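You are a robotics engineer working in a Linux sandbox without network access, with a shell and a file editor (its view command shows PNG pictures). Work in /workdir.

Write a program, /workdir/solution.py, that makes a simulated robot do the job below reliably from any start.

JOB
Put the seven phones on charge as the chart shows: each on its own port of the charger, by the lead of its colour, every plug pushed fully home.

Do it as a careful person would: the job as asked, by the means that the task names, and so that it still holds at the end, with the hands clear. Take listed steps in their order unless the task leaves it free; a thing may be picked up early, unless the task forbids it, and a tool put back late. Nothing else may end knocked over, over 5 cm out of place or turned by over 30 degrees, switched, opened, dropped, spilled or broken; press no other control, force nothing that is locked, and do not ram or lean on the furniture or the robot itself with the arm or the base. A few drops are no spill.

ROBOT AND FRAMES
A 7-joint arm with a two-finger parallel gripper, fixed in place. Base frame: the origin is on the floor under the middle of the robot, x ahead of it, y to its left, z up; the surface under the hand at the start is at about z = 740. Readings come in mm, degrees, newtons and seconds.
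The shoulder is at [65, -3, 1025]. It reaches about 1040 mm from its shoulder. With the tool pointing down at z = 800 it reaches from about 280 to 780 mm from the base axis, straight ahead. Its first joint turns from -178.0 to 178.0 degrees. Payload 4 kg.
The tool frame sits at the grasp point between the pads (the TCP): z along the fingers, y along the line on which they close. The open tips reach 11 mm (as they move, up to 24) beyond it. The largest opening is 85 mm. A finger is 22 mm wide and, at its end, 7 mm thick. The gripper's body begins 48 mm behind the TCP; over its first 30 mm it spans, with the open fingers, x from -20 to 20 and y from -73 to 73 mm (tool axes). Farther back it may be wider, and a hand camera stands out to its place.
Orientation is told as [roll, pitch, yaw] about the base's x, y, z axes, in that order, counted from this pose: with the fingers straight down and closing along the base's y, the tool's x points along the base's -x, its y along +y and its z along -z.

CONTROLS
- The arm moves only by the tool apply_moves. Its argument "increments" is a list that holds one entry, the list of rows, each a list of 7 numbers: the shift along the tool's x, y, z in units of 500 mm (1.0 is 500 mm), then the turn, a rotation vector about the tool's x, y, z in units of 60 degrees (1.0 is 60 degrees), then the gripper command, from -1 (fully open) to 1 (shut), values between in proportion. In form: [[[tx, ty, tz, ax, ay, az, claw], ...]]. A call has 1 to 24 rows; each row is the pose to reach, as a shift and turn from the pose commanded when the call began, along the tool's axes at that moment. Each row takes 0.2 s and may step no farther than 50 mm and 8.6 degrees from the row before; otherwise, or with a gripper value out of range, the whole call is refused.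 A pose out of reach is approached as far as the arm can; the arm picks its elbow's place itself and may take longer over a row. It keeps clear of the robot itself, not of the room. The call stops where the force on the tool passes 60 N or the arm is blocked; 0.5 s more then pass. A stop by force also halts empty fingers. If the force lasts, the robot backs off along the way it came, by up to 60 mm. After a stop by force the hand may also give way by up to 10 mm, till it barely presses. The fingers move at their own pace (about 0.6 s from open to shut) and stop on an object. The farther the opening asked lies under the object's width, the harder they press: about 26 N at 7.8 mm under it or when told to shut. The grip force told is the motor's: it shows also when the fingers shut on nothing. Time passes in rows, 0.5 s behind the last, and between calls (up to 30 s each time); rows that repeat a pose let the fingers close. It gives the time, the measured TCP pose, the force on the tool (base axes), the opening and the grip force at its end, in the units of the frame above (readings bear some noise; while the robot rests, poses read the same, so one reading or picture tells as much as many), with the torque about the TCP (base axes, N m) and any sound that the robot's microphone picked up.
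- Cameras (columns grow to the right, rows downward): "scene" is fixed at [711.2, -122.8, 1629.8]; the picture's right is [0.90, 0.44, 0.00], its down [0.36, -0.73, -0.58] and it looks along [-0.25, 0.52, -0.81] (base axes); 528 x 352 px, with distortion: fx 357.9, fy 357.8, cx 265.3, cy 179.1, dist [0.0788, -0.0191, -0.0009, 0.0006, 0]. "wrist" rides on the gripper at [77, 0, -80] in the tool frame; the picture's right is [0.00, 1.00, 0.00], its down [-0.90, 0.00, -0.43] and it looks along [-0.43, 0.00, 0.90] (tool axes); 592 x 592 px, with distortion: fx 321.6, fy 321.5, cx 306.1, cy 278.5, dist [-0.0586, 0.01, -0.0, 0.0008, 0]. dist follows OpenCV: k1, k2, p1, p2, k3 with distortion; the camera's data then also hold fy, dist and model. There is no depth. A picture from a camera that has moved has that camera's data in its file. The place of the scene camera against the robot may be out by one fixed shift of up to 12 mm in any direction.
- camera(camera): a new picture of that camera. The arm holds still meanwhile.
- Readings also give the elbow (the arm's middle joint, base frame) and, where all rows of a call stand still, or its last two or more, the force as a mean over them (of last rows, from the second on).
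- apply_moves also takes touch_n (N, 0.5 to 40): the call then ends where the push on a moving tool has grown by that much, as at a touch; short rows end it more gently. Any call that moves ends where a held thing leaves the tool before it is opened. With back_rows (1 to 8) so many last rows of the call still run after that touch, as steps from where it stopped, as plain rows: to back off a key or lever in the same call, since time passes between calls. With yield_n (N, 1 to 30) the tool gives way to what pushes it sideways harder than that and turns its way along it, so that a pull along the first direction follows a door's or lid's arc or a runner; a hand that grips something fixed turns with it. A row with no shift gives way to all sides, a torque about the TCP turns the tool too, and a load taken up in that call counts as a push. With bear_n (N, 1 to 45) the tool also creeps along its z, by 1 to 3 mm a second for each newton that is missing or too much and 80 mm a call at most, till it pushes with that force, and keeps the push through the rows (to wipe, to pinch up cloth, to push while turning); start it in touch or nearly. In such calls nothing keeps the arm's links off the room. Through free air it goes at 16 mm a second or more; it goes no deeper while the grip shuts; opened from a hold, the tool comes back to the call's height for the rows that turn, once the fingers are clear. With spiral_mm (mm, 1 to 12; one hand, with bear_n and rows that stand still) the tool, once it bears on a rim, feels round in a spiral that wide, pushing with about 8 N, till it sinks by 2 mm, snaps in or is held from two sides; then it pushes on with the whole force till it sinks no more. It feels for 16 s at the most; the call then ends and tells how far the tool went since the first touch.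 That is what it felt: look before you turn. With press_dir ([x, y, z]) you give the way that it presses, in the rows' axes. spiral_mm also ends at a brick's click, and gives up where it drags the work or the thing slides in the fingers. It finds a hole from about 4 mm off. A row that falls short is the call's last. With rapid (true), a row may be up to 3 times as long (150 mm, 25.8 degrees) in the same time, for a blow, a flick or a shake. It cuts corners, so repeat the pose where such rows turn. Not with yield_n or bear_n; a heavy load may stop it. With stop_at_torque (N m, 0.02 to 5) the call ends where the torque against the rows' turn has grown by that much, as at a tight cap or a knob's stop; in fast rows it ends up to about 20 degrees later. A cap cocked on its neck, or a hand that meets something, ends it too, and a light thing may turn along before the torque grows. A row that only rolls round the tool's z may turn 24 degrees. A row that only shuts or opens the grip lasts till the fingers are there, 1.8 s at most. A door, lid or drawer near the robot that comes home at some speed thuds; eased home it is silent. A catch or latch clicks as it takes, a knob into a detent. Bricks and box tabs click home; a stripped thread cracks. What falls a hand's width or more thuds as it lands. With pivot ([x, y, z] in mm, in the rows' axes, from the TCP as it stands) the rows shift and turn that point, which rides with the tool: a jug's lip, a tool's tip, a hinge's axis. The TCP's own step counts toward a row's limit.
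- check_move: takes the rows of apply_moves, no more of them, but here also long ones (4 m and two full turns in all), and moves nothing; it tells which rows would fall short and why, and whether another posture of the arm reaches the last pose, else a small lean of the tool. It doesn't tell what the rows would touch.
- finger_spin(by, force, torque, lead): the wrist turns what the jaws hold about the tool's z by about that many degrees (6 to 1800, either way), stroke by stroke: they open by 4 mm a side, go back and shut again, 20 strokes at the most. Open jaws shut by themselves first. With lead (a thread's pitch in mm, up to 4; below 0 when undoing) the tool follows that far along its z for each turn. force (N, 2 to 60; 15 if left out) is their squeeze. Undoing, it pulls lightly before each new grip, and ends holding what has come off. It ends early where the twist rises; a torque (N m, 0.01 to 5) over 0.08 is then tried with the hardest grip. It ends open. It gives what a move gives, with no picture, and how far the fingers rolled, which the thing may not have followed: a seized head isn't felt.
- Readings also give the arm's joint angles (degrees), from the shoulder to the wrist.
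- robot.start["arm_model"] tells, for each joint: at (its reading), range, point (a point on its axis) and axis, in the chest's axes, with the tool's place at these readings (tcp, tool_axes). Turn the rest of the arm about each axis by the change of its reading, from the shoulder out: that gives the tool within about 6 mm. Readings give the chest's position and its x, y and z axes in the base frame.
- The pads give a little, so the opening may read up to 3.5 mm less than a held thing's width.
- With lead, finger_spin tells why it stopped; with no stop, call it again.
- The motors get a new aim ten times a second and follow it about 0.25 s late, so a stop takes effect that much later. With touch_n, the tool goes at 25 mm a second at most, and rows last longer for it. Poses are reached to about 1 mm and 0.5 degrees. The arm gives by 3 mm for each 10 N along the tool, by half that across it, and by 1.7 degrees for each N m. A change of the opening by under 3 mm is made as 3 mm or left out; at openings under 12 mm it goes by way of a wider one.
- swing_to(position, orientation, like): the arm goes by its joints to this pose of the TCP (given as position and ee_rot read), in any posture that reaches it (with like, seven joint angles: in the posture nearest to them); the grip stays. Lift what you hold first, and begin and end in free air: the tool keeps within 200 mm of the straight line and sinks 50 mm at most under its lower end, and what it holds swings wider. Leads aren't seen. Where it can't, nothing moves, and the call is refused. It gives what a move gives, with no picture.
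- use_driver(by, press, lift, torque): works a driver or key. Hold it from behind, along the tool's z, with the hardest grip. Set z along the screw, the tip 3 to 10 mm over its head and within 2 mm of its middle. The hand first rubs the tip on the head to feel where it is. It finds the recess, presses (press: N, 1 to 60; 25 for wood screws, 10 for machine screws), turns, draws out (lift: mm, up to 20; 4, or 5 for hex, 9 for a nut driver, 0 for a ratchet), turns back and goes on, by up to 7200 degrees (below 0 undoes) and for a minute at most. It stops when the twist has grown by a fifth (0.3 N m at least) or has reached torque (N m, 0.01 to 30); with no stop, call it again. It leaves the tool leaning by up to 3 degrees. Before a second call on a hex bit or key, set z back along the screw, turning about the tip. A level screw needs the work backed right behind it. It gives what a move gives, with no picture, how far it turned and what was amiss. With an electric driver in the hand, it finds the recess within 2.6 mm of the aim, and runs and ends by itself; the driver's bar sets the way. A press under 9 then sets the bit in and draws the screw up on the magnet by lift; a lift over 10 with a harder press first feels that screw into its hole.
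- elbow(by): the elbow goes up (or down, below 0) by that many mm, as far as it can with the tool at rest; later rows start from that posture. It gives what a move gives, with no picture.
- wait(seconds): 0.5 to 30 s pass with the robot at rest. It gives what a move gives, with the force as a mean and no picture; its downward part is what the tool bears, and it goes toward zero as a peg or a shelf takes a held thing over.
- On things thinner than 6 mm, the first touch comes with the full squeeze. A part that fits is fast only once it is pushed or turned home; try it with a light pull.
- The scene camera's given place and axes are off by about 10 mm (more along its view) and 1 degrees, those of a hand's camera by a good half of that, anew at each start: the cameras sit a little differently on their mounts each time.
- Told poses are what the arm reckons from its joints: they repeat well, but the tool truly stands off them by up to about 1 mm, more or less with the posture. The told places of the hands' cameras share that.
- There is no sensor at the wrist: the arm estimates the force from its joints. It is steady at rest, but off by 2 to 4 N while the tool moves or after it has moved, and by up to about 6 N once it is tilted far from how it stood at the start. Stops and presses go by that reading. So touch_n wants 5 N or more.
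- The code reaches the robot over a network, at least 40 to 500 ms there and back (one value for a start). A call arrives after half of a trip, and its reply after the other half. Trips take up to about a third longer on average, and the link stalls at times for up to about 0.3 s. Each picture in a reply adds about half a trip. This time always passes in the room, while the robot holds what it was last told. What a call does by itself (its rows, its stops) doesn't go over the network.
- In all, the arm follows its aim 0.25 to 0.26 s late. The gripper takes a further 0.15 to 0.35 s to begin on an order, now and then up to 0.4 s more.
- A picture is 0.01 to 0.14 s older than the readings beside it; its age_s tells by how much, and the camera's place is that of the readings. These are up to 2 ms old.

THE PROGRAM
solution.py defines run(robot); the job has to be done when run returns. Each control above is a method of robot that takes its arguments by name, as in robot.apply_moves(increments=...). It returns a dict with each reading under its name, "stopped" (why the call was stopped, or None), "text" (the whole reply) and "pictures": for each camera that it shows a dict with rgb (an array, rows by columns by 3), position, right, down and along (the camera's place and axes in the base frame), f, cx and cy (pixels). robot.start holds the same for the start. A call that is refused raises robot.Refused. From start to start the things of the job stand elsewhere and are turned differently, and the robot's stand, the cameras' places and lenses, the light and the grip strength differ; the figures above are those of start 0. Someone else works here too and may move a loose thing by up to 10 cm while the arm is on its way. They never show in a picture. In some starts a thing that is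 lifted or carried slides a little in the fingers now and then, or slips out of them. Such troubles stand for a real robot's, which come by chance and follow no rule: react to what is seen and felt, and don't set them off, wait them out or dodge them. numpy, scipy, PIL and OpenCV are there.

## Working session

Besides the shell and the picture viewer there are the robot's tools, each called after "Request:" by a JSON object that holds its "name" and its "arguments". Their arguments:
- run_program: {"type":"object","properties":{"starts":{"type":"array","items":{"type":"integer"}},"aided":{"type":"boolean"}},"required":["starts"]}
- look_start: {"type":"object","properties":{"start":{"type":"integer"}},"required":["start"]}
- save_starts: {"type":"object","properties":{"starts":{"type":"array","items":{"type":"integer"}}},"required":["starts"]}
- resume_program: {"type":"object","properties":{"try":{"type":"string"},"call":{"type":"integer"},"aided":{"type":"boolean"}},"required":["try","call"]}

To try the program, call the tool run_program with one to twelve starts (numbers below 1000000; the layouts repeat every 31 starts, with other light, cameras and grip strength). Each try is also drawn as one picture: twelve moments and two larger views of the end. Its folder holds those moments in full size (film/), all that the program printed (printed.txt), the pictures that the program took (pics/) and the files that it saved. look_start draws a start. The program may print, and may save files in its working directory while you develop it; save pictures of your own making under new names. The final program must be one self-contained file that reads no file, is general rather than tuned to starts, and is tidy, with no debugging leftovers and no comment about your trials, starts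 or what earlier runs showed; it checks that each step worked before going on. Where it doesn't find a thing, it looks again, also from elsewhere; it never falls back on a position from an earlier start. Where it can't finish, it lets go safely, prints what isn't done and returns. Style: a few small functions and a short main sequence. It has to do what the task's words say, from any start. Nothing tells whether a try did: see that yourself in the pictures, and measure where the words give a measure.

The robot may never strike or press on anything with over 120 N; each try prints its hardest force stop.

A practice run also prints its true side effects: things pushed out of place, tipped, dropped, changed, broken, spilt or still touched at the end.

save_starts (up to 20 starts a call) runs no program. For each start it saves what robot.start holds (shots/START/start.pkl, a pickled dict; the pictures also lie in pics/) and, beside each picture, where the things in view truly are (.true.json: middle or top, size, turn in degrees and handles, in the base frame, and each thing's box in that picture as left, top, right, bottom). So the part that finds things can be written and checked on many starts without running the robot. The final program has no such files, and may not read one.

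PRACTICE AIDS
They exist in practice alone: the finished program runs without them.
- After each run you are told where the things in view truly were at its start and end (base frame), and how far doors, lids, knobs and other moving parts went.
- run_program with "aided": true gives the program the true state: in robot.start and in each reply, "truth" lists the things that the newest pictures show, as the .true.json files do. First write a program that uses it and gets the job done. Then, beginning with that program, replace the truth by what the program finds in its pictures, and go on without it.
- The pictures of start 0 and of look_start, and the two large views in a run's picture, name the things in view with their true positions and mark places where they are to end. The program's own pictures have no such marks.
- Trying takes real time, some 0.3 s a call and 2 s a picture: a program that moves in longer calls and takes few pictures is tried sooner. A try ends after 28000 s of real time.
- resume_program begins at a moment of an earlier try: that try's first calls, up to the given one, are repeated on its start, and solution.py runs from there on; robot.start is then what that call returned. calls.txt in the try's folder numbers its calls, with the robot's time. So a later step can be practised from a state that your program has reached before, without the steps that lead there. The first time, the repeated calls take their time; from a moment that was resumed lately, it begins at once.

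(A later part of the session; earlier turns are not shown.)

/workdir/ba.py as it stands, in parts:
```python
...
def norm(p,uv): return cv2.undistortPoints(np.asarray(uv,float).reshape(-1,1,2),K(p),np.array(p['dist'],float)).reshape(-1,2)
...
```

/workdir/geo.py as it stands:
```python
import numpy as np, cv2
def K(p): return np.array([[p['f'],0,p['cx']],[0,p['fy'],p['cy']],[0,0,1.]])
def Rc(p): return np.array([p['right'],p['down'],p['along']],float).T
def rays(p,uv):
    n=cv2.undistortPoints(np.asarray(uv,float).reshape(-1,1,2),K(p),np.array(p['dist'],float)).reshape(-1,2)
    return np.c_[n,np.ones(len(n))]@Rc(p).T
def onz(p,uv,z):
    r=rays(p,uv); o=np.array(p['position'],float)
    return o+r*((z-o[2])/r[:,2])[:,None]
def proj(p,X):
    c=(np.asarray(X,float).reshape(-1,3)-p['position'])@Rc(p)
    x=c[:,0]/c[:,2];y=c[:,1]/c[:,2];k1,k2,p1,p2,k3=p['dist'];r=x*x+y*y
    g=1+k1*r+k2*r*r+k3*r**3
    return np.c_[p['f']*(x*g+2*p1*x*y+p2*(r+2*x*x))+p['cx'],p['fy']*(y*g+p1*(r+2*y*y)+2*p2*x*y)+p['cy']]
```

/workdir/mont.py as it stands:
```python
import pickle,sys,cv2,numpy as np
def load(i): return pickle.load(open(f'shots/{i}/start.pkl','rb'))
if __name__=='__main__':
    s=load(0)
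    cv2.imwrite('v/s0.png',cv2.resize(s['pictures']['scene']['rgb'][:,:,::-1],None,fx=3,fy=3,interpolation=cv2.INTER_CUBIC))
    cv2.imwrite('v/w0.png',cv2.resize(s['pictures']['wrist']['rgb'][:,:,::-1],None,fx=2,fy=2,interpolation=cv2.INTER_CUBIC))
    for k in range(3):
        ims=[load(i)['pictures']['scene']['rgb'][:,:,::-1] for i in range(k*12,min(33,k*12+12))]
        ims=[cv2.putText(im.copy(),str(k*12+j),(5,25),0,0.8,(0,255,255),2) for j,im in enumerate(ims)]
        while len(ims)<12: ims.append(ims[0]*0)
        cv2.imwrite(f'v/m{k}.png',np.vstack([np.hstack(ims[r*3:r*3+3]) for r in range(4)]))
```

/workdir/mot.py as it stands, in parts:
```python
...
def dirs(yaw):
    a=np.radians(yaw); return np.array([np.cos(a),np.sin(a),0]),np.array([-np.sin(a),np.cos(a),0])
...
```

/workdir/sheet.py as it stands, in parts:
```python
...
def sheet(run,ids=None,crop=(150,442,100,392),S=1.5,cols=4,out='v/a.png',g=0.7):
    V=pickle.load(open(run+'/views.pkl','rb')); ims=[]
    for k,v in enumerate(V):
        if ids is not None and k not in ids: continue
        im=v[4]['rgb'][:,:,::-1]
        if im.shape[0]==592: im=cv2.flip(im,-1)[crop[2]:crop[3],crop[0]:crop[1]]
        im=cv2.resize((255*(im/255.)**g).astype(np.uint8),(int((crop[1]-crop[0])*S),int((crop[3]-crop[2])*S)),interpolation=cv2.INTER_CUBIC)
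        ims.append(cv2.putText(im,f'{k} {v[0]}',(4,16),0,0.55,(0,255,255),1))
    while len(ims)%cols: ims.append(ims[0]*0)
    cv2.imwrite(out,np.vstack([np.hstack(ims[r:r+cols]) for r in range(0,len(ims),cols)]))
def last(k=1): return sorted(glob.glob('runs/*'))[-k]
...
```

```bash
cd /workdir; cat > coarse.py <<'EOF'
import numpy as np, cv2, time
from geo import *
from mot import dirs
from mont import load
TABLE=740.
BAYS=[391,309,227,145,-145,-227,-309]
def pattern():
    pts=[(x,y,68,-1) for x in (20,70,120,180) for y in (-80,-40,0,40,80)]
    pts+=[(x,y+d,47,-1) for k,y in enumerate(BAYS) if k not in(2,5) for x in (15,40,125) for d in (-20,20)]
    pts+=[(x,y,0,1) for x in (-25,-55) for y in range(-380,461,40)]
    pts+=[(x,y,0,1) for x in (20,70,120) for y in (-390,-420,470,500)]
    pts+=[(x,y,0,1) for x in (220,) for y in (-320,-280,300,350,400)]
    return np.array(pts,float)
def score(pic,L,cands,P):
    a=np.radians(cands[:,2:]); c,s=np.cos(a),np.sin(a)
    X=np.stack([cands[:,:1]+c*P[:,0]-s*P[:,1],cands[:,1:2]+s*P[:,0]+c*P[:,1],0*c+TABLE+P[:,2]],-1)
    uv=proj(pic,X.reshape(-1,3)).reshape(len(cands),-1,2).astype(np.float32)
    v=cv2.remap(L,uv[...,0],uv[...,1],cv2.INTER_LINEAR,borderValue=float(np.median(L)))
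    v-=v.mean(1,keepdims=True); t=P[:,3]-P[:,3].mean()
    return v@t/np.sqrt((v*v).sum(1)+1)/np.linalg.norm(t)
def grid(c,span,step):
    return np.stack(np.meshgrid(*[m+np.arange(-a,a+1e-6,b) for m,a,b in zip(c,span,step)]),-1).reshape(-1,3)
def coarse(pic):
    L=np.log(pic['rgb'].astype(np.float32).mean(2)+10); P=pattern()
    G=grid((400,200,20),(500,700,90),(20,20,5)); G=G[(np.hypot(G[:,0],G[:,1])>400)&(np.hypot(G[:,0],G[:,1])<900)]
    Lb=cv2.GaussianBlur(L,(0,0),2)
    s=np.concatenate([score(pic,Lb,g,P) for g in np.array_split(G,len(G)//5000+1)])
    out=[]
    for b in G[np.argsort(-s)[:5]]:
        g=grid(b,(24,24,5),(4,4,1)); q=score(pic,cv2.GaussianBlur(L,(0,0),1),g,P); out.append((q.max(),g[q.argmax()]))
    return max(out,key=lambda t:t[0])
if __name__=='__main__':
    ims=[]
    for i in range(33):
        pic=load(i)['pictures']['scene']; t=time.time(); s,b=coarse(pic); print(i,round(s,2),b,round(np.hypot(*b[:2])),round(np.degrees(np.arctan2(b[1],b[0]))),round(time.time()-t,1))
        f,l=dirs(b[2]); im=pic['rgb'][:,:,::-1].copy()
        for x0,x1,y0,y1,z in [(0,205,-98.5,98.5,68)]+[(0,145,y-36,y+36,47) for y in BAYS]:
            X=np.array([[b[0],b[1],TABLE+z]+x*f+y*l for x,y in ((x0,y0),(x1,y0),(x1,y1),(x0,y1))])
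            cv2.polylines(im,[proj(pic,X).round().astype(np.int32)],True,(0,255,255))
        ims.append(im)
    ims+=[ims[0]*0]*3
    cv2.imwrite('v/a.png',cv2.resize(np.vstack([np.hstack(ims[r*6:r*6+6]) for r in range(6)]),None,fx=.6,fy=.6,interpolation=cv2.INTER_AREA))
EOF
python coarse.py
```

```text
0 0.94 [540. 392.  48.] 667 36 0.5
1 0.81 [472. 404.  46.] 621 41 0.5
2 0.87 [400. 516.  44.] 653 52 0.5
3 0.78 [380. 460.  45.] 597 50 0.5
4 0.84 [428. 384.  46.] 575 42 0.5
5 0.9 [456. 532.  43.] 701 49 0.5
6 0.79 [464. 424.  43.] 629 42 0.5
7 0.86 [676.  76.  -1.] 680 6 0.5
8 0.7 [312. 376.  44.] 489 50 0.5
9 0.88 [380. 536.  45.] 657 55 0.5
10 0.85 [636. 132.   1.] 650 12 0.5
11 0.86 [448. 544.  46.] 705 51 0.5
12 0.9 [508. 448.  45.] 677 41 0.5
13 0.83 [460. 484.  45.] 668 46 0.5
14 0.74 [728.  52.   1.] 730 4 0.5
15 0.78 [444. 480.  42.] 654 47 0.5
16 0.91 [432. 432.  44.] 611 45 0.5
17 0.89 [336. 512.  45.] 612 57 0.5
18 0.77 [704.  72.  -1.] 708 6 0.5
19 0.78 [576. 116.   6.] 588 11 0.5
20 0.92 [424. 500.  43.] 656 50 0.5
21 0.86 [436. 428.  45.] 611 44 0.5
22 0.89 [400. 408.  46.] 571 46 0.5
23 0.78 [400. 544.  45.] 675 54 0.5
24 0.88 [468. 496.  45.] 682 47 0.5
25 0.8 [312. 612.  44.] 687 63 0.5
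26 0.77 [336. 476.  48.] 583 55 0.5
27 0.9 [420. 404.  44.] 583 44 0.5
28 0.8 [536. 460.  47.] 706 41 0.5
29 0.77 [400. 528.  47.] 662 53 0.5
30 0.8 [440. 440.  46.] 622 45 0.5
31 0.91 [532. 412.  44.] 673 38 0.5
32 0.81 [424. 408.  45.] 588 44 0.5/workdir/coarse.py:17: RuntimeWarning: overflow encountered in cast
  uv=proj(pic,X.reshape(-1,3)).reshape(len(cands),-1,2).astype(np.float32)
```

View /workdir/v/a.png

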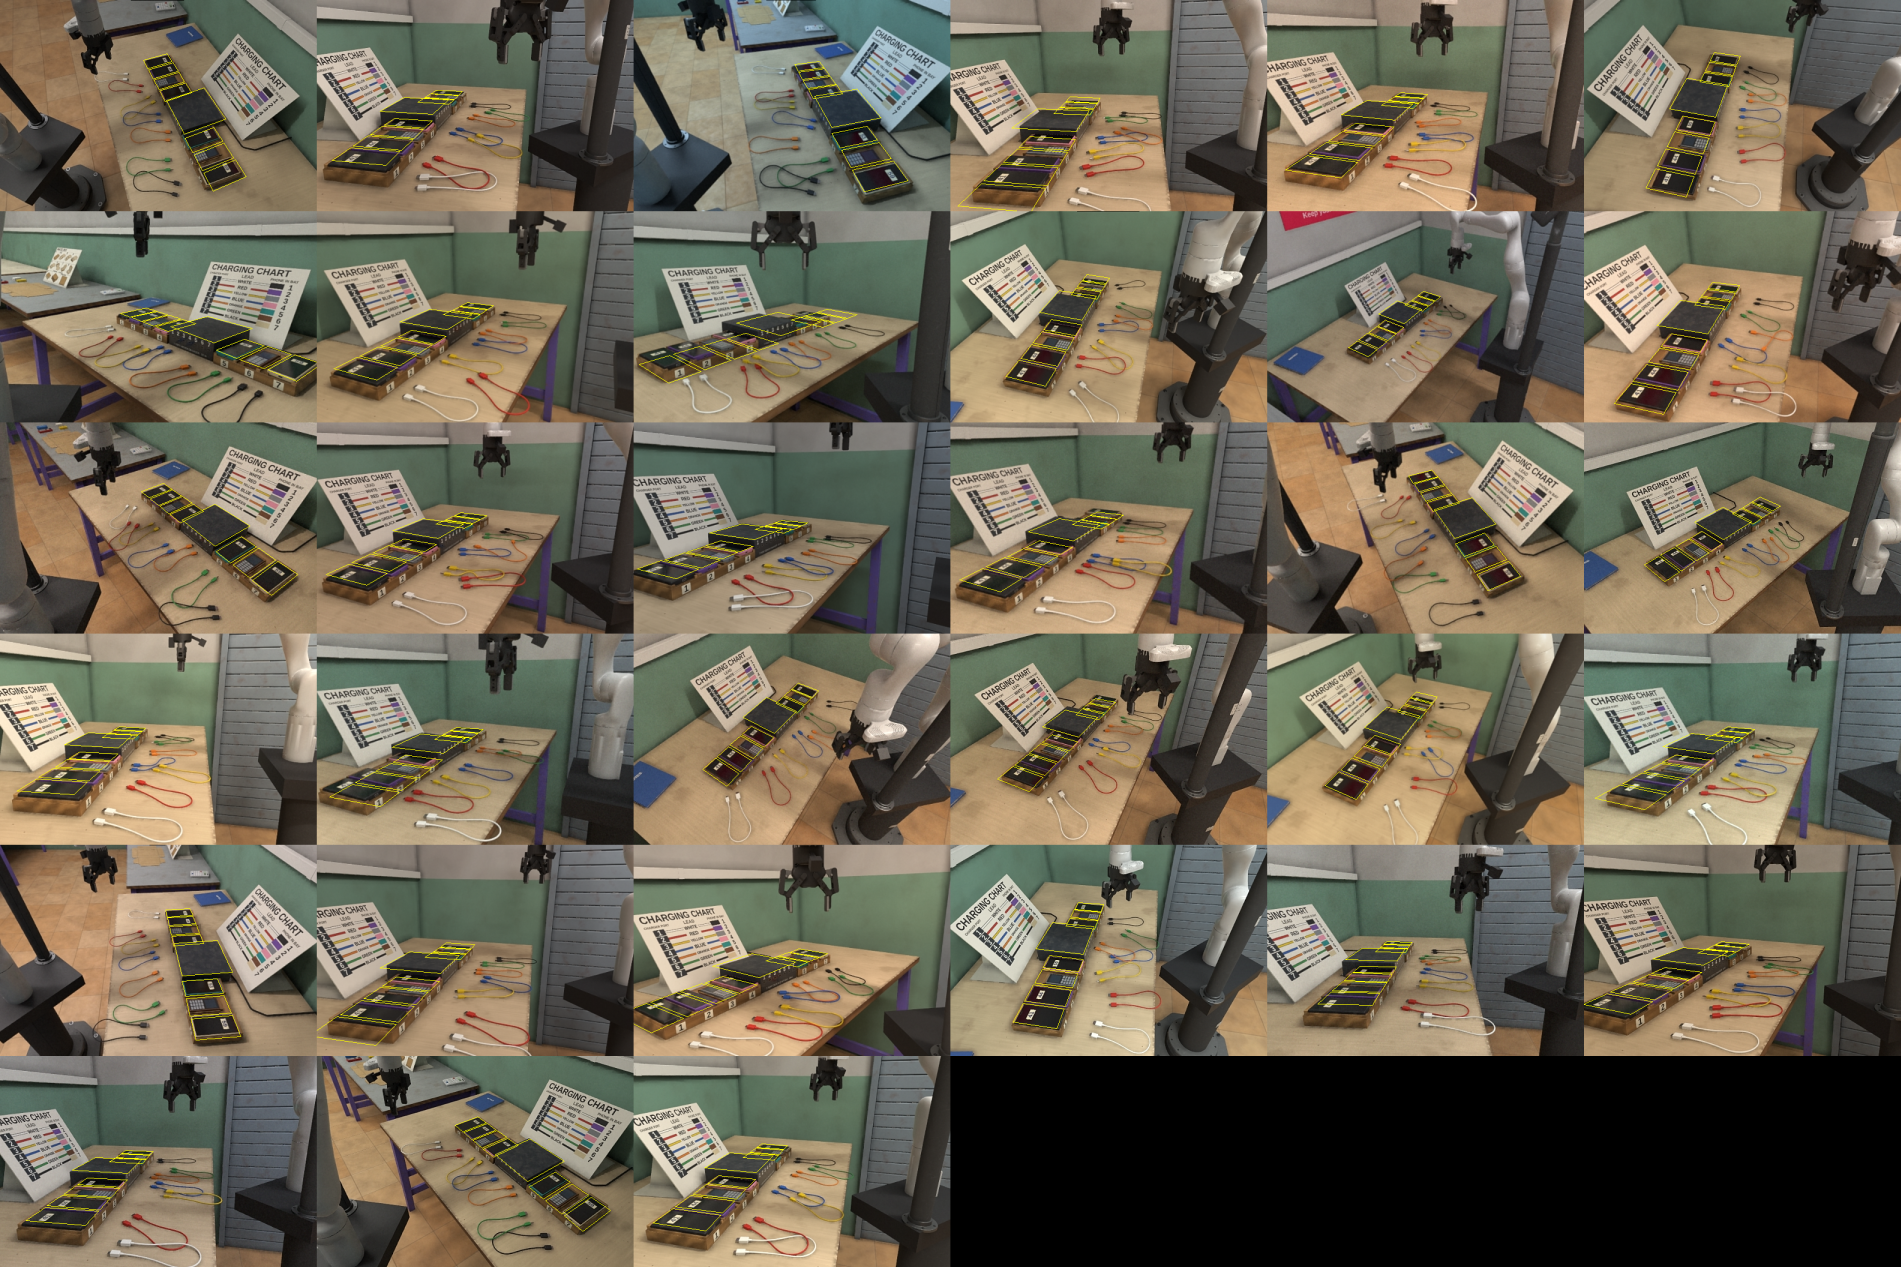

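```bash
cd /workdir; mkdir -p parts; cat > parts/base.py <<'EOF'
import cv2
import numpy as np
from scipy.spatial.transform import Rotation

TABLE = 740.0
BAY_Y = [391, 309, 227, 145, -145, -227, -309]
PORT_Y = [81, 54, 27, 0, -27, -54, -81]
SHOULDER = np.array([60.0, 0.0, 1025.0])
DOWN = np.diag([-1.0, 1.0, -1.0])
CAMERA_AT = np.array([76.6, 0.3, -80.4])
CAMERA_AXES = Rotation.from_euler("xyz", [-25.5, 0, 90], degrees=True).as_matrix()
UP = np.array([0.0, 0.0, 1.0])


def turn(yaw, pitch=0.0, roll=0.0):
    return Rotation.from_euler("ZYX", [yaw, pitch, roll], degrees=True).as_matrix()


def wrap(angle):
    return (angle + 180) % 360 - 180


def bearing(point):
    return np.degrees(np.arctan2(point[1] - SHOULDER[1], point[0] - SHOULDER[0]))


def lattice(centre, span, step):
    axes = [c + np.arange(-a, a + 1e-6, b) for c, a, b in zip(centre, span, step)]
    return np.stack(np.meshgrid(*axes), -1).reshape(-1, len(axes))


class View:
    """A picture with the place and lens of its camera."""

    def __init__(self, picture, mount=np.zeros(6)):
        self.rgb = picture["rgb"]
        self.lens = np.array([[picture["f"], 0, picture["cx"]], [0, picture["fy"], picture["cy"]], [0, 0, 1]])
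        self.dist = np.array(picture["dist"], float)
        self.told = np.array(picture["position"], float), np.array([picture[k] for k in ("right", "down", "along")], float).T
        self.remount(mount)

    def remount(self, mount):
        at, axes = self.told
        self.at = at + axes @ mount[:3]
        self.axes = axes @ Rotation.from_rotvec(mount[3:], degrees=True).as_matrix()

    def project(self, points):
        c = (points - self.at) @ self.axes
        xy = np.clip(c[..., :2] / np.maximum(c[..., 2:], 1), -1.6, 1.6)
        x, y, r = xy[..., 0], xy[..., 1], (xy ** 2).sum(-1)
        k1, k2, p1, p2, _ = self.dist
        g = 1 + k1 * r + k2 * r * r
        xy = np.stack([x * g + 2 * p1 * x * y + p2 * (r + 2 * x * x), y * g + 2 * p2 * x * y + p1 * (r + 2 * y * y)], -1)
        return xy * np.diag(self.lens)[:2] + self.lens[:2, 2]

    def rays(self, pixels):
        flat = cv2.undistortPoints(np.asarray(pixels, float).reshape(-1, 1, 2), self.lens, self.dist)[:, 0]
        rays = np.c_[flat, np.ones(len(flat))]
        return rays / np.linalg.norm(rays, axis=1, keepdims=True)

    def sample(self, image, points):
        uv = self.project(points).astype(np.float32)
        return cv2.remap(image, uv[..., 0], uv[..., 1], cv2.INTER_LINEAR, borderMode=cv2.BORDER_REPLICATE)

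    def shade(self, blur):
        return cv2.GaussianBlur(np.log(self.rgb.astype(np.float32).mean(2) + 10), (0, 0), blur)


class Arm:
    """Straight moves in the base frame. Yaw is not wrapped, so it also tells the winding of the last joint."""

    def __init__(self, robot):
        self.robot, self.reply, self.opening, self.mount = robot, robot.start, 85.0, np.zeros(6)
        self.angles = np.array([robot.start["joint angles"][6] - 180 + bearing(robot.start["position"]), 0, 0])
        self.sync()

    def sync(self):
        roll, pitch, yaw = self.reply["ee_rot"]
        self.at = np.array(self.reply["position"], float)
        self.angles = np.array([self.angles[0] + wrap(yaw - self.angles[0]), pitch, roll])

    def rows(self, poses):
        axes, claw = turn(*self.angles) @ DOWN, float(np.clip(1 - self.opening / 42.5, -1, 1))
        return [[*(axes.T @ (at - self.at) / 500),
                 *(Rotation.from_matrix(axes.T @ turn(*angles) @ DOWN).as_rotvec(degrees=True) / 60), claw]
                for at, angles in poses]

    def move(self, at=None, angles=None, opening=None, step=45.0, hold=0, **options):
        """Returns whether the move ran to its end."""
        at = self.at if at is None else np.asarray(at, float)
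        angles = self.angles if angles is None else np.asarray(angles, float)
        self.opening = self.opening if opening is None else opening
        count = int(max(np.linalg.norm(at - self.at) / step, np.linalg.norm(angles - self.angles) / 7.5)) + 1
        poses = list(zip(np.linspace(self.at, at, count + 1), np.linspace(self.angles, angles, count + 1)))[1:]
        poses += poses[-1:] * hold
        while poses:
            part, poses = poses[:22], poses[22:]
            self.reply = self.robot.apply_moves(increments=[self.rows(part)], **options)
            if self.reply["stopped"] or "out of reach" in self.reply["text"]:
                self.sync()
                return False
            self.at, self.angles = part[-1]
        return True

    def look(self):
        return View(self.robot.camera(camera="wrist")["pictures"]["wrist"], self.mount)

    def look_at(self, target, distance, angles):
        axes = turn(*angles) @ DOWN
        self.move(target - axes @ (CAMERA_AT + distance * CAMERA_AXES[:, 2]), angles, hold=1)
        return self.look()


def place(poses, points):
    """Station points as base points, for each pose (x, y, yaw)."""
    poses = np.atleast_2d(poses)
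    c, s = np.cos(np.radians(poses[:, 2:3])), np.sin(np.radians(poses[:, 2:3]))
    x, y, z = np.asarray(points, float).T[:3]
    return np.stack([poses[:, :1] + c * x - s * y, poses[:, 1:2] + s * x + c * y, TABLE + z + 0 * c], -1)


def likeness(values, pattern):
    values, pattern = values - values.mean(-1, keepdims=True), pattern - pattern.mean()
    return values @ pattern / np.sqrt((values ** 2).sum(-1) + 1e-3 * len(pattern)) / np.linalg.norm(pattern)


def spot_station(view, poses):
    """The pose at which the dark charger and phones stand out best from the table, and its score."""
    marks = [(x, y, 68, -1) for x in (12, 70, 120, 190) for y in (-88, -40, 0, 40, 88)]
    marks += [(x, y + d, 47, -1) for y in np.delete(BAY_Y, [2, 5]) for x in (15, 40, 125) for d in (-24, 24)]
    marks += [(x, y, 0, 1) for x in (-15, -45) for y in range(-380, 461, 40)]
    marks += [(x, y, 0, 1) for x in (20, 70, 120) for y in (-390, -420, 470, 500)]
    marks = np.array(marks + [(220, y, 0, 1) for y in (-320, -280, 300, 350, 400)], float)
    for blur in (2, 1):
        shade = view.shade(blur)
        scores = np.concatenate([likeness(view.sample(shade, place(part, marks)), marks[:, 3])
                                 for part in np.array_split(poses, len(poses) // 5000 + 1)])
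        best = poses[scores.argmax()]
        poses = lattice(best, (24, 24, 5), (3, 3, 0.5))
    return best, scores.max()
EOF
cat > parts/dev.py <<'EOF'


import pickle as _pk, time as _tm
class _Spy:
    def __init__(s, robot):
        s.r=robot; s.start=robot.start; s.Refused=robot.Refused; s.last=robot.start; s.n=0; s.k=0; s.tag=''
    def apply_moves(s, **kw):
        r=s.r.apply_moves(**kw); s.last=r; s.n+=1
        skip=('t:','position','ee_rot','wrist_','grip','joint','elbow','chest')
        ex=[l for l in r['text'].split('\n') if l.strip() and not l.startswith(skip)]
        open('moves.txt','a').write(f"{s.n} t{r['t']} n{len(kw['increments'][0])} {r['position']} {r['ee_rot']} F{r['wrist_force']} T{r['wrist_torque']} w{r['gripper_width']} g{r['grip_force']} J{r['joint angles']} {ex} { {k:v for k,v in kw.items() if k!='increments'} }\n")
        return r
    def camera(s, camera):
        r=s.r.camera(camera=camera); s.n+=1
        import inspect
        tag='/'.join(f.function for f in inspect.stack()[1:5][::-1] if f.function not in ('look','run','_run'))
        p=dict(r['pictures'][camera]); p['rgb']=cv2.imencode('.png',p['rgb'])[1].tobytes()
        _pk.dump(dict(k=s.k,call=s.n,tag=tag,pic=p,last={k:v for k,v in s.last.items() if k not in('pictures','arm_model')},truth=r.get('truth'),note=dict(_NOTE)),open('views.pkl','ab'))
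        open('moves.txt','a').write(f"{s.n} PIC {s.k} {tag}\n"); s.k+=1
        return r
    def __getattr__(s, name):
        f=getattr(s.r,name)
        def g(**kw):
            r=f(**kw); s.n+=1; open('moves.txt','a').write(f"{s.n} {name} {r['text'][:400]!r}\n"); return r
        return g
_NOTE={}
_run=run
def run(robot):
    np.set_printoptions(precision=2,suppress=True,linewidth=200)
    _run(_Spy(robot))
EOF
cat > parts/survey0.py <<'EOF'


def run(robot):
    arm = Arm(robot)
    pose, score = spot_station(View(robot.start["pictures"]["scene"]), lattice((450, 200, 20), (450, 700, 90), (20, 20, 5)))
    print(pose, score)
    at = lambda *p: place(pose, [p])[0, 0]
    wind = 0 if arm.angles[0] > bearing(arm.at) - 180 else 1
    side = (1, -1)[wind]
    def ang(side, yaw, pitch=0, roll=0): return (pose[2] + yaw - (360 if side < 0 else 0), pitch, roll)
    v = arm.look_at(at(-30, 30, 0), 430, ang(side, -15 * side))
    pose, score = spot_station(v, lattice(pose, (160, 160, 12), (10, 10, 2)))
    print(pose, score)
    _NOTE['pose'] = pose
    for s in (side, -side):
        arm.look_at(at(-110, 40 + 260 * s, 0), 330, ang(s, 0, 8))
        arm.look_at(at(0, 40 * s, 40), 240, ang(s, -70 * s, 5, -15 * s))
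        arm.look_at(at(0, 0, 45), 170, ang(s, -30 * s, -25, 0))
        arm.look_at(at(0, 0, 45), 200, ang(s, -5 * s, -10, 15 * s))
        arm.look_at(at(-110, 60 * s, 0), 330, ang(s, -10 * s, 8))
        print(robot.check_move(increments=[arm.rows([(at(-20, 0, 62), ang(s, 0)), (at(-100, 0, 30), ang(s, 30 * s)), (at(-100, 0, 30), ang(s, 60 * s)), (at(-20, 391, 62), ang(s, 0))])]))
EOF
cat > uv.py <<'EOF'
import pickle,glob,cv2,numpy as np,sys
def views(run):
    out=[]
    with open(run+'/views.pkl','rb') as f:
        while True:
            try: d=pickle.load(f)
            except EOFError: return out
            d['pic']['rgb']=cv2.imdecode(np.frombuffer(d['pic']['rgb'],np.uint8),1); out.append(d)
def rundir(n): return glob.glob(f'/workdir/runs/{int(n):03d}_*')[0]
def tile(ims,cols,out='v/a.png'):
    ims=list(ims)
    while len(ims)%cols: ims.append(ims[0]*0)
    cv2.imwrite(out,np.vstack([np.hstack(ims[r:r+cols]) for r in range(0,len(ims),cols)]))
def show(d,crop=(0,592,0,592),S=1.,g=0.75,label=None):
    im=d['pic']['rgb'][:,:,::-1]
    if im.shape[0]==592: im=cv2.flip(im,-1)[crop[2]:crop[3],crop[0]:crop[1]]
    im=cv2.resize((255*(im/255.)**g).astype(np.uint8),(int((crop[1]-crop[0])*S),int((crop[3]-crop[2])*S)),interpolation=cv2.INTER_CUBIC if S>1 else cv2.INTER_AREA)
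    return cv2.putText(im,label or f"{d['k']} {d['tag'][-28:]}",(4,14),0,0.45,(0,255,255),1)
if __name__=='__main__':
    V=views(rundir(sys.argv[1])); ids=eval(sys.argv[2]) if len(sys.argv)>2 else range(len(V))
    kw=eval('dict(%s)'%(sys.argv[3] if len(sys.argv)>3 else 'S=0.66')); cols=kw.pop('cols',4)
    tile([show(V[i],**kw) for i in ids if i<len(V)],cols)
EOF
cat parts/base.py parts/survey0.py parts/dev.py > solution.py
```

```text
(no output)
```

Request:
{"name": "run_program", "arguments": {"starts": [2,10,25]}}

```text
start 2: the program ran to its end; ended at 45 s after 26 calls; force stops 0; side effects: none; picture: runs/009_start2/film.png
truly, at the start (base frame, mm): white phone lead middle [-62.0, 768.0, 742.0]; wide white plug middle [45.0, 781.0, 744.0], turned -71.0 degrees; small white plug middle [30.0, 823.0, 744.0], turned -71.0 degrees; red phone lead middle [103.0, 575.0, 743.0]; wide red plug middle [194.0, 626.0, 744.0], turned -49.0 degrees; small red plug middle [170.0, 662.0, 744.0], turned -49.0 degrees; yellow phone lead middle [137.0, 522.0, 743.0]; wide yellow plug middle [242.0, 551.0, 744.0], turned -64.0 degrees; round yellow plug middle [224.0, 588.0, 744.0], turned -61.0 degrees; blue phone lead middle [262.0, 479.0, 742.0]; wide blue plug middle [369.0, 477.0, 744.0], turned -79.0 degrees; small blue plug middle [361.0, 520.0, 744.0], turned -79.0 degrees; orange phone lead middle [263.0, 318.0, 742.0]; wide orange plug middle [343.0, 391.0, 744.0], turned -59.0 degrees; small orange plug middle [365.0, 353.0, 744.0], turned -59.0 degrees; green phone lead middle [423.0, 266.0, 742.0]
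truly, at the end (base frame, mm): white phone lead middle [-62.0, 768.0, 742.0]; wide white plug middle [45.0, 781.0, 744.0], turned -71.0 degrees; red phone lead middle [103.0, 575.0, 743.0]; wide red plug middle [194.0, 626.0, 744.0], turned -49.0 degrees; small red plug middle [170.0, 662.0, 744.0], turned -49.0 degrees; yellow phone lead middle [137.0, 522.0, 743.0]; wide yellow plug middle [242.0, 551.0, 744.0], turned -64.0 degrees; round yellow plug middle [224.0, 588.0, 744.0], turned -61.0 degrees; blue phone lead middle [262.0, 479.0, 742.0]; wide blue plug middle [369.0, 477.0, 744.0], turned -79.0 degrees; small blue plug middle [361.0, 520.0, 744.0], turned -79.0 degrees; orange phone lead middle [263.0, 318.0, 742.0]; wide orange plug middle [343.0, 391.0, 744.0], turned -59.0 degrees; small orange plug middle [365.0, 353.0, 744.0], turned -59.0 degrees; green phone lead middle [423.0, 266.0, 742.0]; wide green plug middle [481.0, 357.0, 744.0], turned -45.0 degrees
[397.  509.   43.5] 0.8789850163664926
[407. 519.  43.] 0.8310166006337888
{'stopped': None, 'text': 'would fall short: row 4 (row 4: joint 4 at its end (1 is at the shoulder); short by 79.0 mm and 12.0 degrees; no clear posture reaches the last pose from here; it does with the tool turned by [30.0, -1.0, 0.0] degrees about the base axes)', 'would fall short': 'row 4 (row 4: joint 4 at its end (1 is at the shoulder); short by 79.0 mm and 12.0 degrees; no clear posture reaches the last pose from here; it does with the tool turned by [30.0, -1.0, 0.0] degrees about the base axes)', 'pictures': {}}
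{'stopped': None, 'text': 'would fall short: row 3, 4 (row 3: joint 7 at its end (1 is at the shoulder); short by 0.0 mm and 28.0 degrees; no clear posture reaches the last pose from here; it does with the tool turned by [30.0, -1.0, 0.0] degrees about the base axes)', 'would fall short': 'row 3, 4 (row 3: joint 7 at its end (1 is at the shoulder); short by 0.0 mm and 28.0 degrees; no clear posture reaches the last pose from here; it does with the tool turned by [30.0, -1.0, 0.0] degrees about the base axes)', 'pictures': {}}

start 10: the program ran to its end; ended at 36 s after 26 calls; force stops 0; side effects: none; picture: runs/009_start10/film.png
truly, at the start (base frame, mm): white phone lead middle [450.0, 522.0, 742.0]; wide white plug middle [549.0, 480.0, 744.0], turned -101.0 degrees; small white plug middle [557.0, 523.0, 744.0], turned -101.0 degrees; red phone lead middle [412.0, 423.0, 742.0]; wide red plug middle [513.0, 385.0, 744.0], turned -99.0 degrees; small red plug middle [519.0, 429.0, 744.0], turned -99.0 degrees; yellow phone lead middle [421.0, 324.0, 742.0]; wide yellow plug middle [521.0, 285.0, 744.0], turned -99.0 degrees; round yellow plug middle [531.0, 327.0, 744.0], turned -99.0 degrees; blue phone lead middle [461.0, 137.0, 743.0]; wide blue plug middle [564.0, 168.0, 745.0], turned -62.0 degrees; small blue plug middle [542.0, 206.0, 744.0], turned -61.0 degrees; orange phone lead middle [486.0, 80.0, 743.0]; wide orange plug middle [592.0, 89.0, 744.0], turned -94.0 degrees; small orange plug middle [587.0, 46.0, 744.0], turned -95.0 degrees; green phone lead middle [481.0, -105.0, 744.0]
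truly, at the end (base frame, mm): white phone lead middle [450.0, 522.0, 742.0]; wide white plug middle [549.0, 480.0, 744.0], turned -101.0 degrees; small white plug middle [557.0, 523.0, 744.0], turned -101.0 degrees; red phone lead middle [412.0, 423.0, 742.0]; wide red plug middle [513.0, 385.0, 744.0], turned -99.0 degrees; small red plug middle [519.0, 429.0, 744.0], turned -99.0 degrees; yellow phone lead middle [421.0, 324.0, 742.0]; wide yellow plug middle [521.0, 285.0, 744.0], turned -99.0 degrees; round yellow plug middle [531.0, 327.0, 744.0], turned -99.0 degrees; blue phone lead middle [461.0, 137.0, 743.0]; wide blue plug middle [564.0, 168.0, 745.0], turned -62.0 degrees; small blue plug middle [542.0, 206.0, 744.0], turned -61.0 degrees; orange phone lead middle [486.0, 80.0, 743.0]; wide orange plug middle [592.0, 89.0, 744.0], turned -94.0 degrees; small orange plug middle [587.0, 46.0, 744.0], turned -95.0 degrees; green phone lead middle [481.0, -105.0, 744.0]
[617. 141.  -3.] 0.8496688653755518
[644.  138.   -1.5] 0.845721385272454
{'stopped': None, 'text': 'would fall short: row 3, 4 (row 3: joint 7 at its end (1 is at the shoulder); short by 0.0 mm and 26.0 degrees; no clear posture reaches the last pose from here; it does with the tool turned by [30.0, -1.0, 0.0] degrees about the base axes)', 'would fall short': 'row 3, 4 (row 3: joint 7 at its end (1 is at the shoulder); short by 0.0 mm and 26.0 degrees; no clear posture reaches the last pose from here; it does with the tool turned by [30.0, -1.0, 0.0] degrees about the base axes)', 'pictures': {}}
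{'stopped': None, 'text': 'would fall short: row 4 (row 4: joint 4 at its end (1 is at the shoulder); short by 61.0 mm and 9.0 degrees; no clear posture reaches the last pose from here; it does with the tool turned by [30.0, -1.0, 0.0] degrees about the base axes)', 'would fall short': 'row 4 (row 4: joint 4 at its end (1 is at the shoulder); short by 61.0 mm and 9.0 degrees; no clear posture reaches the last pose from here; it does with the tool turned by [30.0, -1.0, 0.0] degrees about the base axes)', 'pictures': {}}

start 25: the program ran to its end; ended at 38 s after 26 calls; force stops 0; side effects: none; picture: runs/009_start25/film.png
truly, at the start (base frame, mm): white phone lead middle [-38.0, 677.0, 742.0]; wide white plug middle [59.0, 723.0, 744.0], turned -53.0 degrees; small white plug middle [32.0, 758.0, 744.0], turned -53.0 degrees; red phone lead middle [31.0, 618.0, 742.0]; wide red plug middle [136.0, 641.0, 744.0], turned -65.0 degrees; small red plug middle [118.0, 681.0, 744.0], turned -65.0 degrees; yellow phone lead middle [227.0, 502.0, 744.0]; wide yellow plug middle [289.0, 588.0, 744.0], turned -24.0 degrees; round yellow plug middle [251.0, 611.0, 744.0], turned -22.0 degrees; blue phone lead middle [243.0, 403.0, 743.0]; wide blue plug middle [348.0, 435.0, 744.0], turned -63.0 degrees; small blue plug middle [323.0, 470.0, 745.0], turned -66.0 degrees; orange phone lead middle [362.0, 341.0, 742.0]; wide orange plug middle [409.0, 438.0, 744.0], turned -38.0 degrees; small orange plug middle [443.0, 411.0, 744.0], turned -38.0 degrees; green phone lead middle [439.0, 259.0, 742.0]
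truly, at the end (base frame, mm): white phone lead middle [-38.0, 677.0, 742.0]; wide white plug middle [59.0, 723.0, 744.0], turned -53.0 degrees; small white plug middle [32.0, 758.0, 744.0], turned -53.0 degrees; red phone lead middle [31.0, 618.0, 742.0]; wide red plug middle [136.0, 641.0, 744.0], turned -65.0 degrees; small red plug middle [118.0, 681.0, 744.0], turned -65.0 degrees; yellow phone lead middle [227.0, 502.0, 744.0]; wide yellow plug middle [289.0, 588.0, 744.0], turned -24.0 degrees; round yellow plug middle [251.0, 611.0, 744.0], turned -22.0 degrees; blue phone lead middle [243.0, 403.0, 743.0]; wide blue plug middle [348.0, 435.0, 744.0], turned -63.0 degrees; small blue plug middle [323.0, 470.0, 745.0], turned -66.0 degrees; orange phone lead middle [362.0, 341.0, 742.0]; wide orange plug middle [409.0, 438.0, 744.0], turned -38.0 degrees; small orange plug middle [443.0, 411.0, 744.0], turned -38.0 degrees; green phone lead middle [439.0, 259.0, 742.0]
[317. 606.  44.] 0.8408341118100338
[434.  546.   44.5] 0.8445205310594728
{'stopped': None, 'text': 'would fall short: row 3, 4 (row 3: joint 7 at its end (1 is at the shoulder); short by 2.0 mm and 4.0 degrees; no clear posture reaches the last pose from here; it does with the tool turned by [30.0, 0.0, 0.0] degrees about the base axes)', 'would fall short': 'row 3, 4 (row 3: joint 7 at its end (1 is at the shoulder); short by 2.0 mm and 4.0 degrees; no clear posture reaches the last pose from here; it does with the tool turned by [30.0, 0.0, 0.0] degrees about the base axes)', 'pictures': {}}
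{'stopped': None, 'text': 'would fall short: row 3, 4 (row 3: joint 7 at its end (1 is at the shoulder); short by 2.0 mm and 31.0 degrees; no clear posture reaches the last pose from here; it does with the tool turned by [30.0, 0.0, 0.0] degrees about the base axes)', 'would fall short': 'row 3, 4 (row 3: joint 7 at its end (1 is at the shoulder); short by 2.0 mm and 31.0 degrees; no clear posture reaches the last pose from here; it does with the tool turned by [30.0, 0.0, 0.0] degrees about the base axes)', 'pictures': {}}
```

```bash
cd /workdir; sed -i 's|def rundir(n): .*|def rundir(n): return sorted(glob.glob("/workdir/runs/%03d_start%s"%(int(str(n).split(":")[0]),(str(n).split(":")+["*"])[1])))[0]|' uv.py; ls -la --time-style=full-iso runs/009_start*/views.pkl runs/009_start*/moves.txt; cut -c1-260 runs/009_start2/moves.txt; python uv.py 9:2
```

```text
-rw-r--r-- 1 agent agent    2871 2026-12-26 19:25:34.256056123 +0000 runs/009_start10/moves.txt
-rw-r--r-- 1 agent agent 5537261 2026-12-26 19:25:32.724056059 +0000 runs/009_start10/views.pkl
-rw-r--r-- 1 agent agent    2994 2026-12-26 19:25:39.317113371 +0000 runs/009_start2/moves.txt
-rw-r--r-- 1 agent agent 5700494 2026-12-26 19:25:38.272056293 +0000 runs/009_start2/views.pkl
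-rw-r--r-- 1 agent agent    2996 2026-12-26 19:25:32.994563699 +0000 runs/009_start25/moves.txt
-rw-r--r-- 1 agent agent 4895152 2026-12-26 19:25:32.428056046 +0000 runs/009_start25/views.pkl
1 t3.3 n7 [259.6, 457.5, 1047.3] [0.0, 0.2, 28.5] F[0.3, -1.0, 1.3] T[0.16, -0.09, 0.09] w85.1 g0.1 J[67.8, 26.6, 2.7, 71.5, -1.4, 82.1, 143.4] [] {}
2 PIC 0 look_at
3 t6.3 n7 [96.5, 639.2, 963.7] [0.0, 8.1, 43.0] F[0.4, -0.7, 0.4] T[0.09, 0.14, 0.14] w85.1 g0.1 J[83.5, 58.6, -2.4, 26.6, -3.4, 100.7, 137.6] [] {}
4 PIC 1 look_at
5 t10.7 n11 [296.3, 600.2, 927.8] [-10.2, 5.6, -6.0] F[-0.9, -0.1, -0.1] T[-0.13, -0.09, 0.05] w85.1 g0.0 J[68.0, 72.4, 34.4, 2.2, -36.5, 117.2, 106.8] ['out of reach, approached as far as the arm can: row 8 (row 8: joint 4, 6 at its end (1 is at the shoulder)
6 PIC 2 look_at
7 t14.2 n6 [378.8, 512.5, 852.9] [0.3, -24.6, 12.8] F[-1.1, -1.6, 0.5] T[0.2, -0.1, 0.01] w85.1 g0.0 J[93.2, 47.7, 43.8, 89.8, -20.2, 36.6, 142.8] [] {}
8 PIC 3 look_at
9 t16.8 n6 [402.3, 482.0, 878.3] [15.2, -10.0, 37.8] F[-1.5, -1.1, 0.5] T[0.23, 0.04, -0.05] w85.1 g0.1 J[40.3, 39.7, -12.3, 85.7, -7.7, 42.8, 175.3] [] {}
10 PIC 4 look_at
11 t19.1 n5 [256.2, 468.7, 964.9] [0.2, 8.1, 32.9] F[0.5, -0.5, -0.2] T[-0.03, -0.02, 0.0] w85.1 g0.1 J[61.6, 35.8, -5.2, 72.0, -1.6, 79.0, 147.3] [] {}
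12 PIC 5 look_at
13 check_move 'would fall short: row 4 (row 4: joint 4 at its end (1 is at the shoulder); short by 79.0 mm and 12.0 degrees; no clear posture reaches the last pose from here; it does with the tool turned by [30.0, -1.0, 0.0] degrees about the base axes)'
14 t25.1 n22 [348.0, 370.1, 964.6] [-0.4, 7.8, -131.1] F[-0.1, 0.2, 0.5] T[-0.04, -0.01, 0.1] w85.1 g0.1 J[76.9, 22.6, 34.8, 98.1, -16.5, 56.2, 12.3] [] {}
15 t30.5 n22 [439.3, 272.4, 963.1] [0.3, 8.0, 65.2] F[-0.3, -0.7, -0.7] T[0.13, -0.07, 0.12] w85.1 g0.0 J[75.8, 47.2, 75.4, 83.0, -38.5, 87.9, -116.2] [] {}
16 t32.2 n4 [451.8, 259.1, 963.7] [0.0, 8.0, 42.8] F[0.3, 0.7, -0.4] T[-0.26, 0.16, 0.06] w85.1 g0.0 J[72.0, 49.7, 78.4, 81.6, -42.6, 92.3, -133.2] [] {}
17 PIC 6 look_at
18 t35.8 n11 [471.4, 478.1, 915.2] [14.3, 4.9, 109.6] F[0.4, 0.0, -0.5] T[-0.05, 0.07, 0.08] w85.1 g0.0 J[49.7, 72.5, 38.5, 5.7, -39.9, 117.9, -117.9] ['out of reach, approached as far as the arm can: row 10 (row 10: joint 6 at its end (1 is at the shoulder); 
19 PIC 7 look_at
20 t39.1 n8 [398.9, 491.2, 852.5] [-0.1, -25.1, 73.0] F[-0.4, -1.2, 0.3] T[0.06, 0.16, 0.09] w85.1 g0.0 J[74.9, 41.7, 38.6, 99.8, -64.7, 38.4, -105.6] [] {}
21 PIC 8 look_at
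22 t41.8 n6 [370.2, 516.5, 878.6] [-15.1, -9.8, 47.9] F[-0.3, -1.5, -0.2] T[0.09, 0.0, 0.09] w85.1 g0.1 J[99.8, 63.8, 76.6, 74.9, -49.4, 71.4, -165.1] [] {}
23 PIC 9 look_at
24 t44.1 n5 [346.3, 372.3, 964.6] [0.2, 7.9, 53.0] F[-0.5, -0.1, 0.0] T[-0.07, -0.03, 0.14] w85.1 g0.0 J[89.0, 46.8, 73.3, 81.3, -40.1, 90.6, -144.1] [] {}
25 PIC 10 look_at
26 check_move 'would fall short: row 3, 4 (row 3: joint 7 at its end (1 is at the shoulder); short by 0.0 mm and 28.0 degrees; no clear posture reaches the last pose from here; it does with the tool turned by [30.0, -1.0, 0.0] degrees about the base axes)'
```

View /workdir/v/a.png

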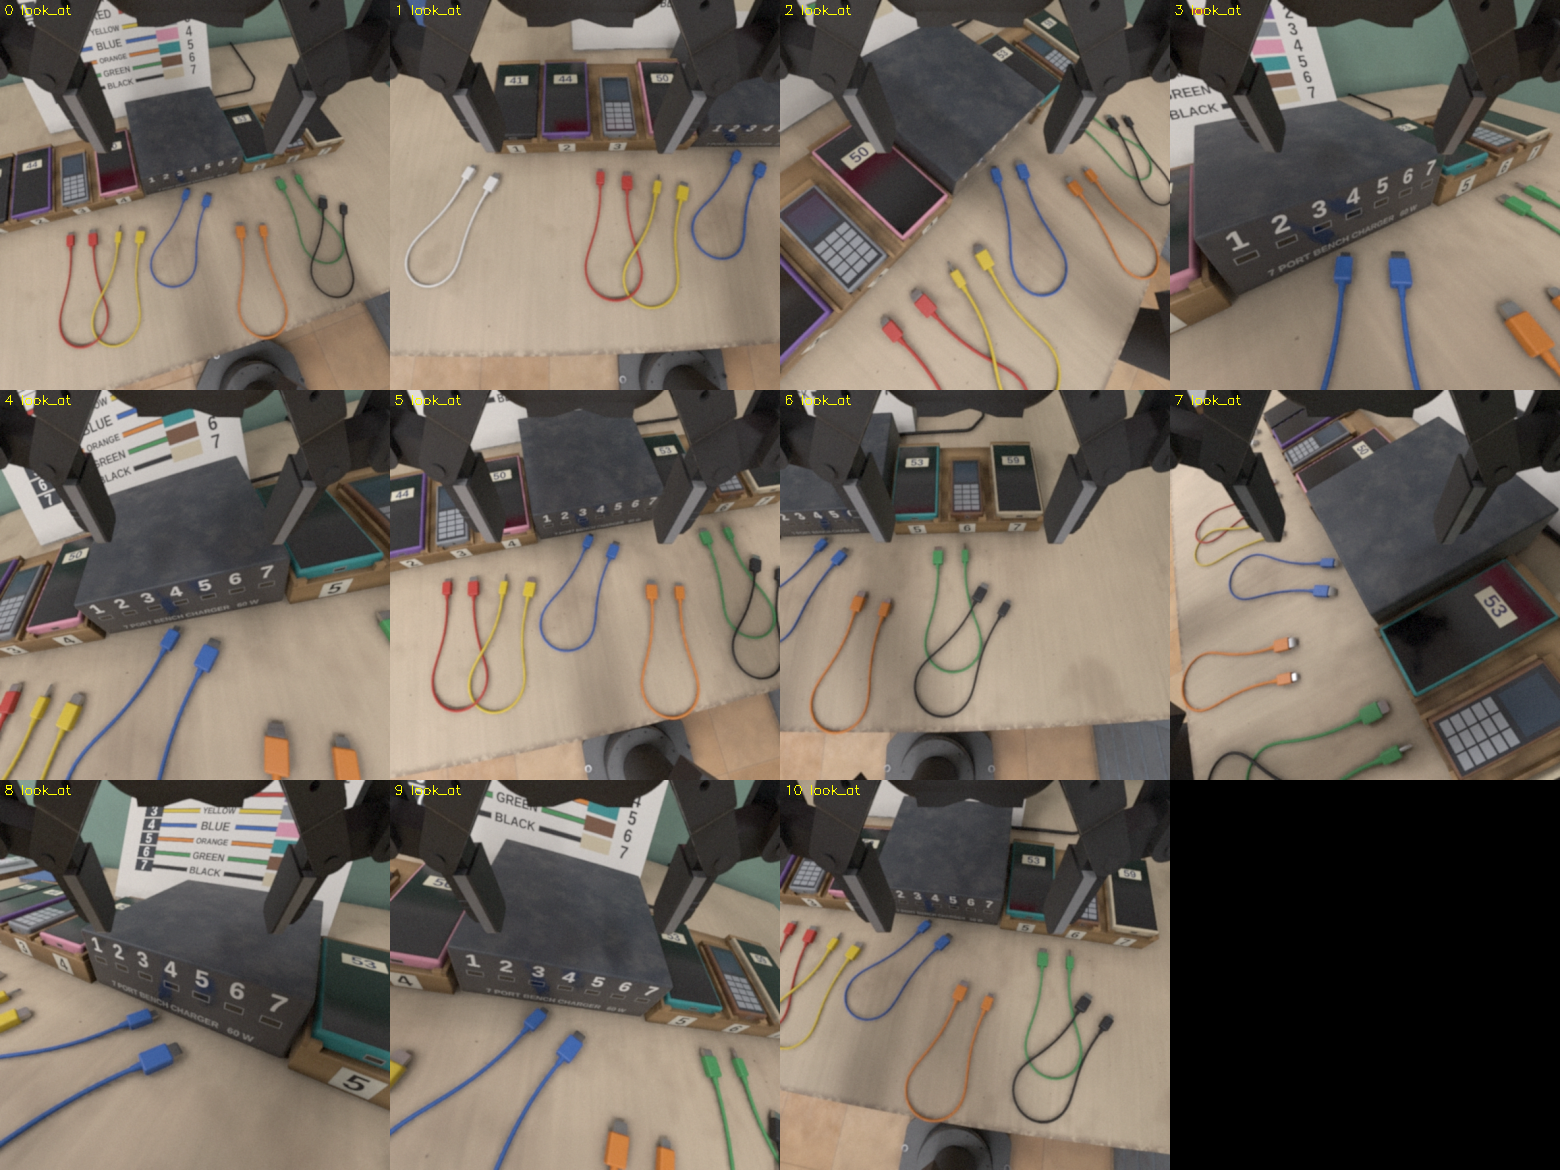

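```bash
cd /workdir; python - <<'EOF'
s=open('parts/survey0.py').read()
s=s.replace("arm.look_at(at(0, 40 * s, 40), 240, ang(s, -70 * s, 5, -15 * s))","arm.look_at(at(-20, 60 * s, 40), 220, ang(s, -60 * s, -10, 10 * s))")
s=s[:s.index("        print(robot.check_move")]
open('parts/survey0.py','w').write(s)
EOF
cat parts/base.py parts/survey0.py parts/dev.py > solution.py
```

```text
(no output)
```

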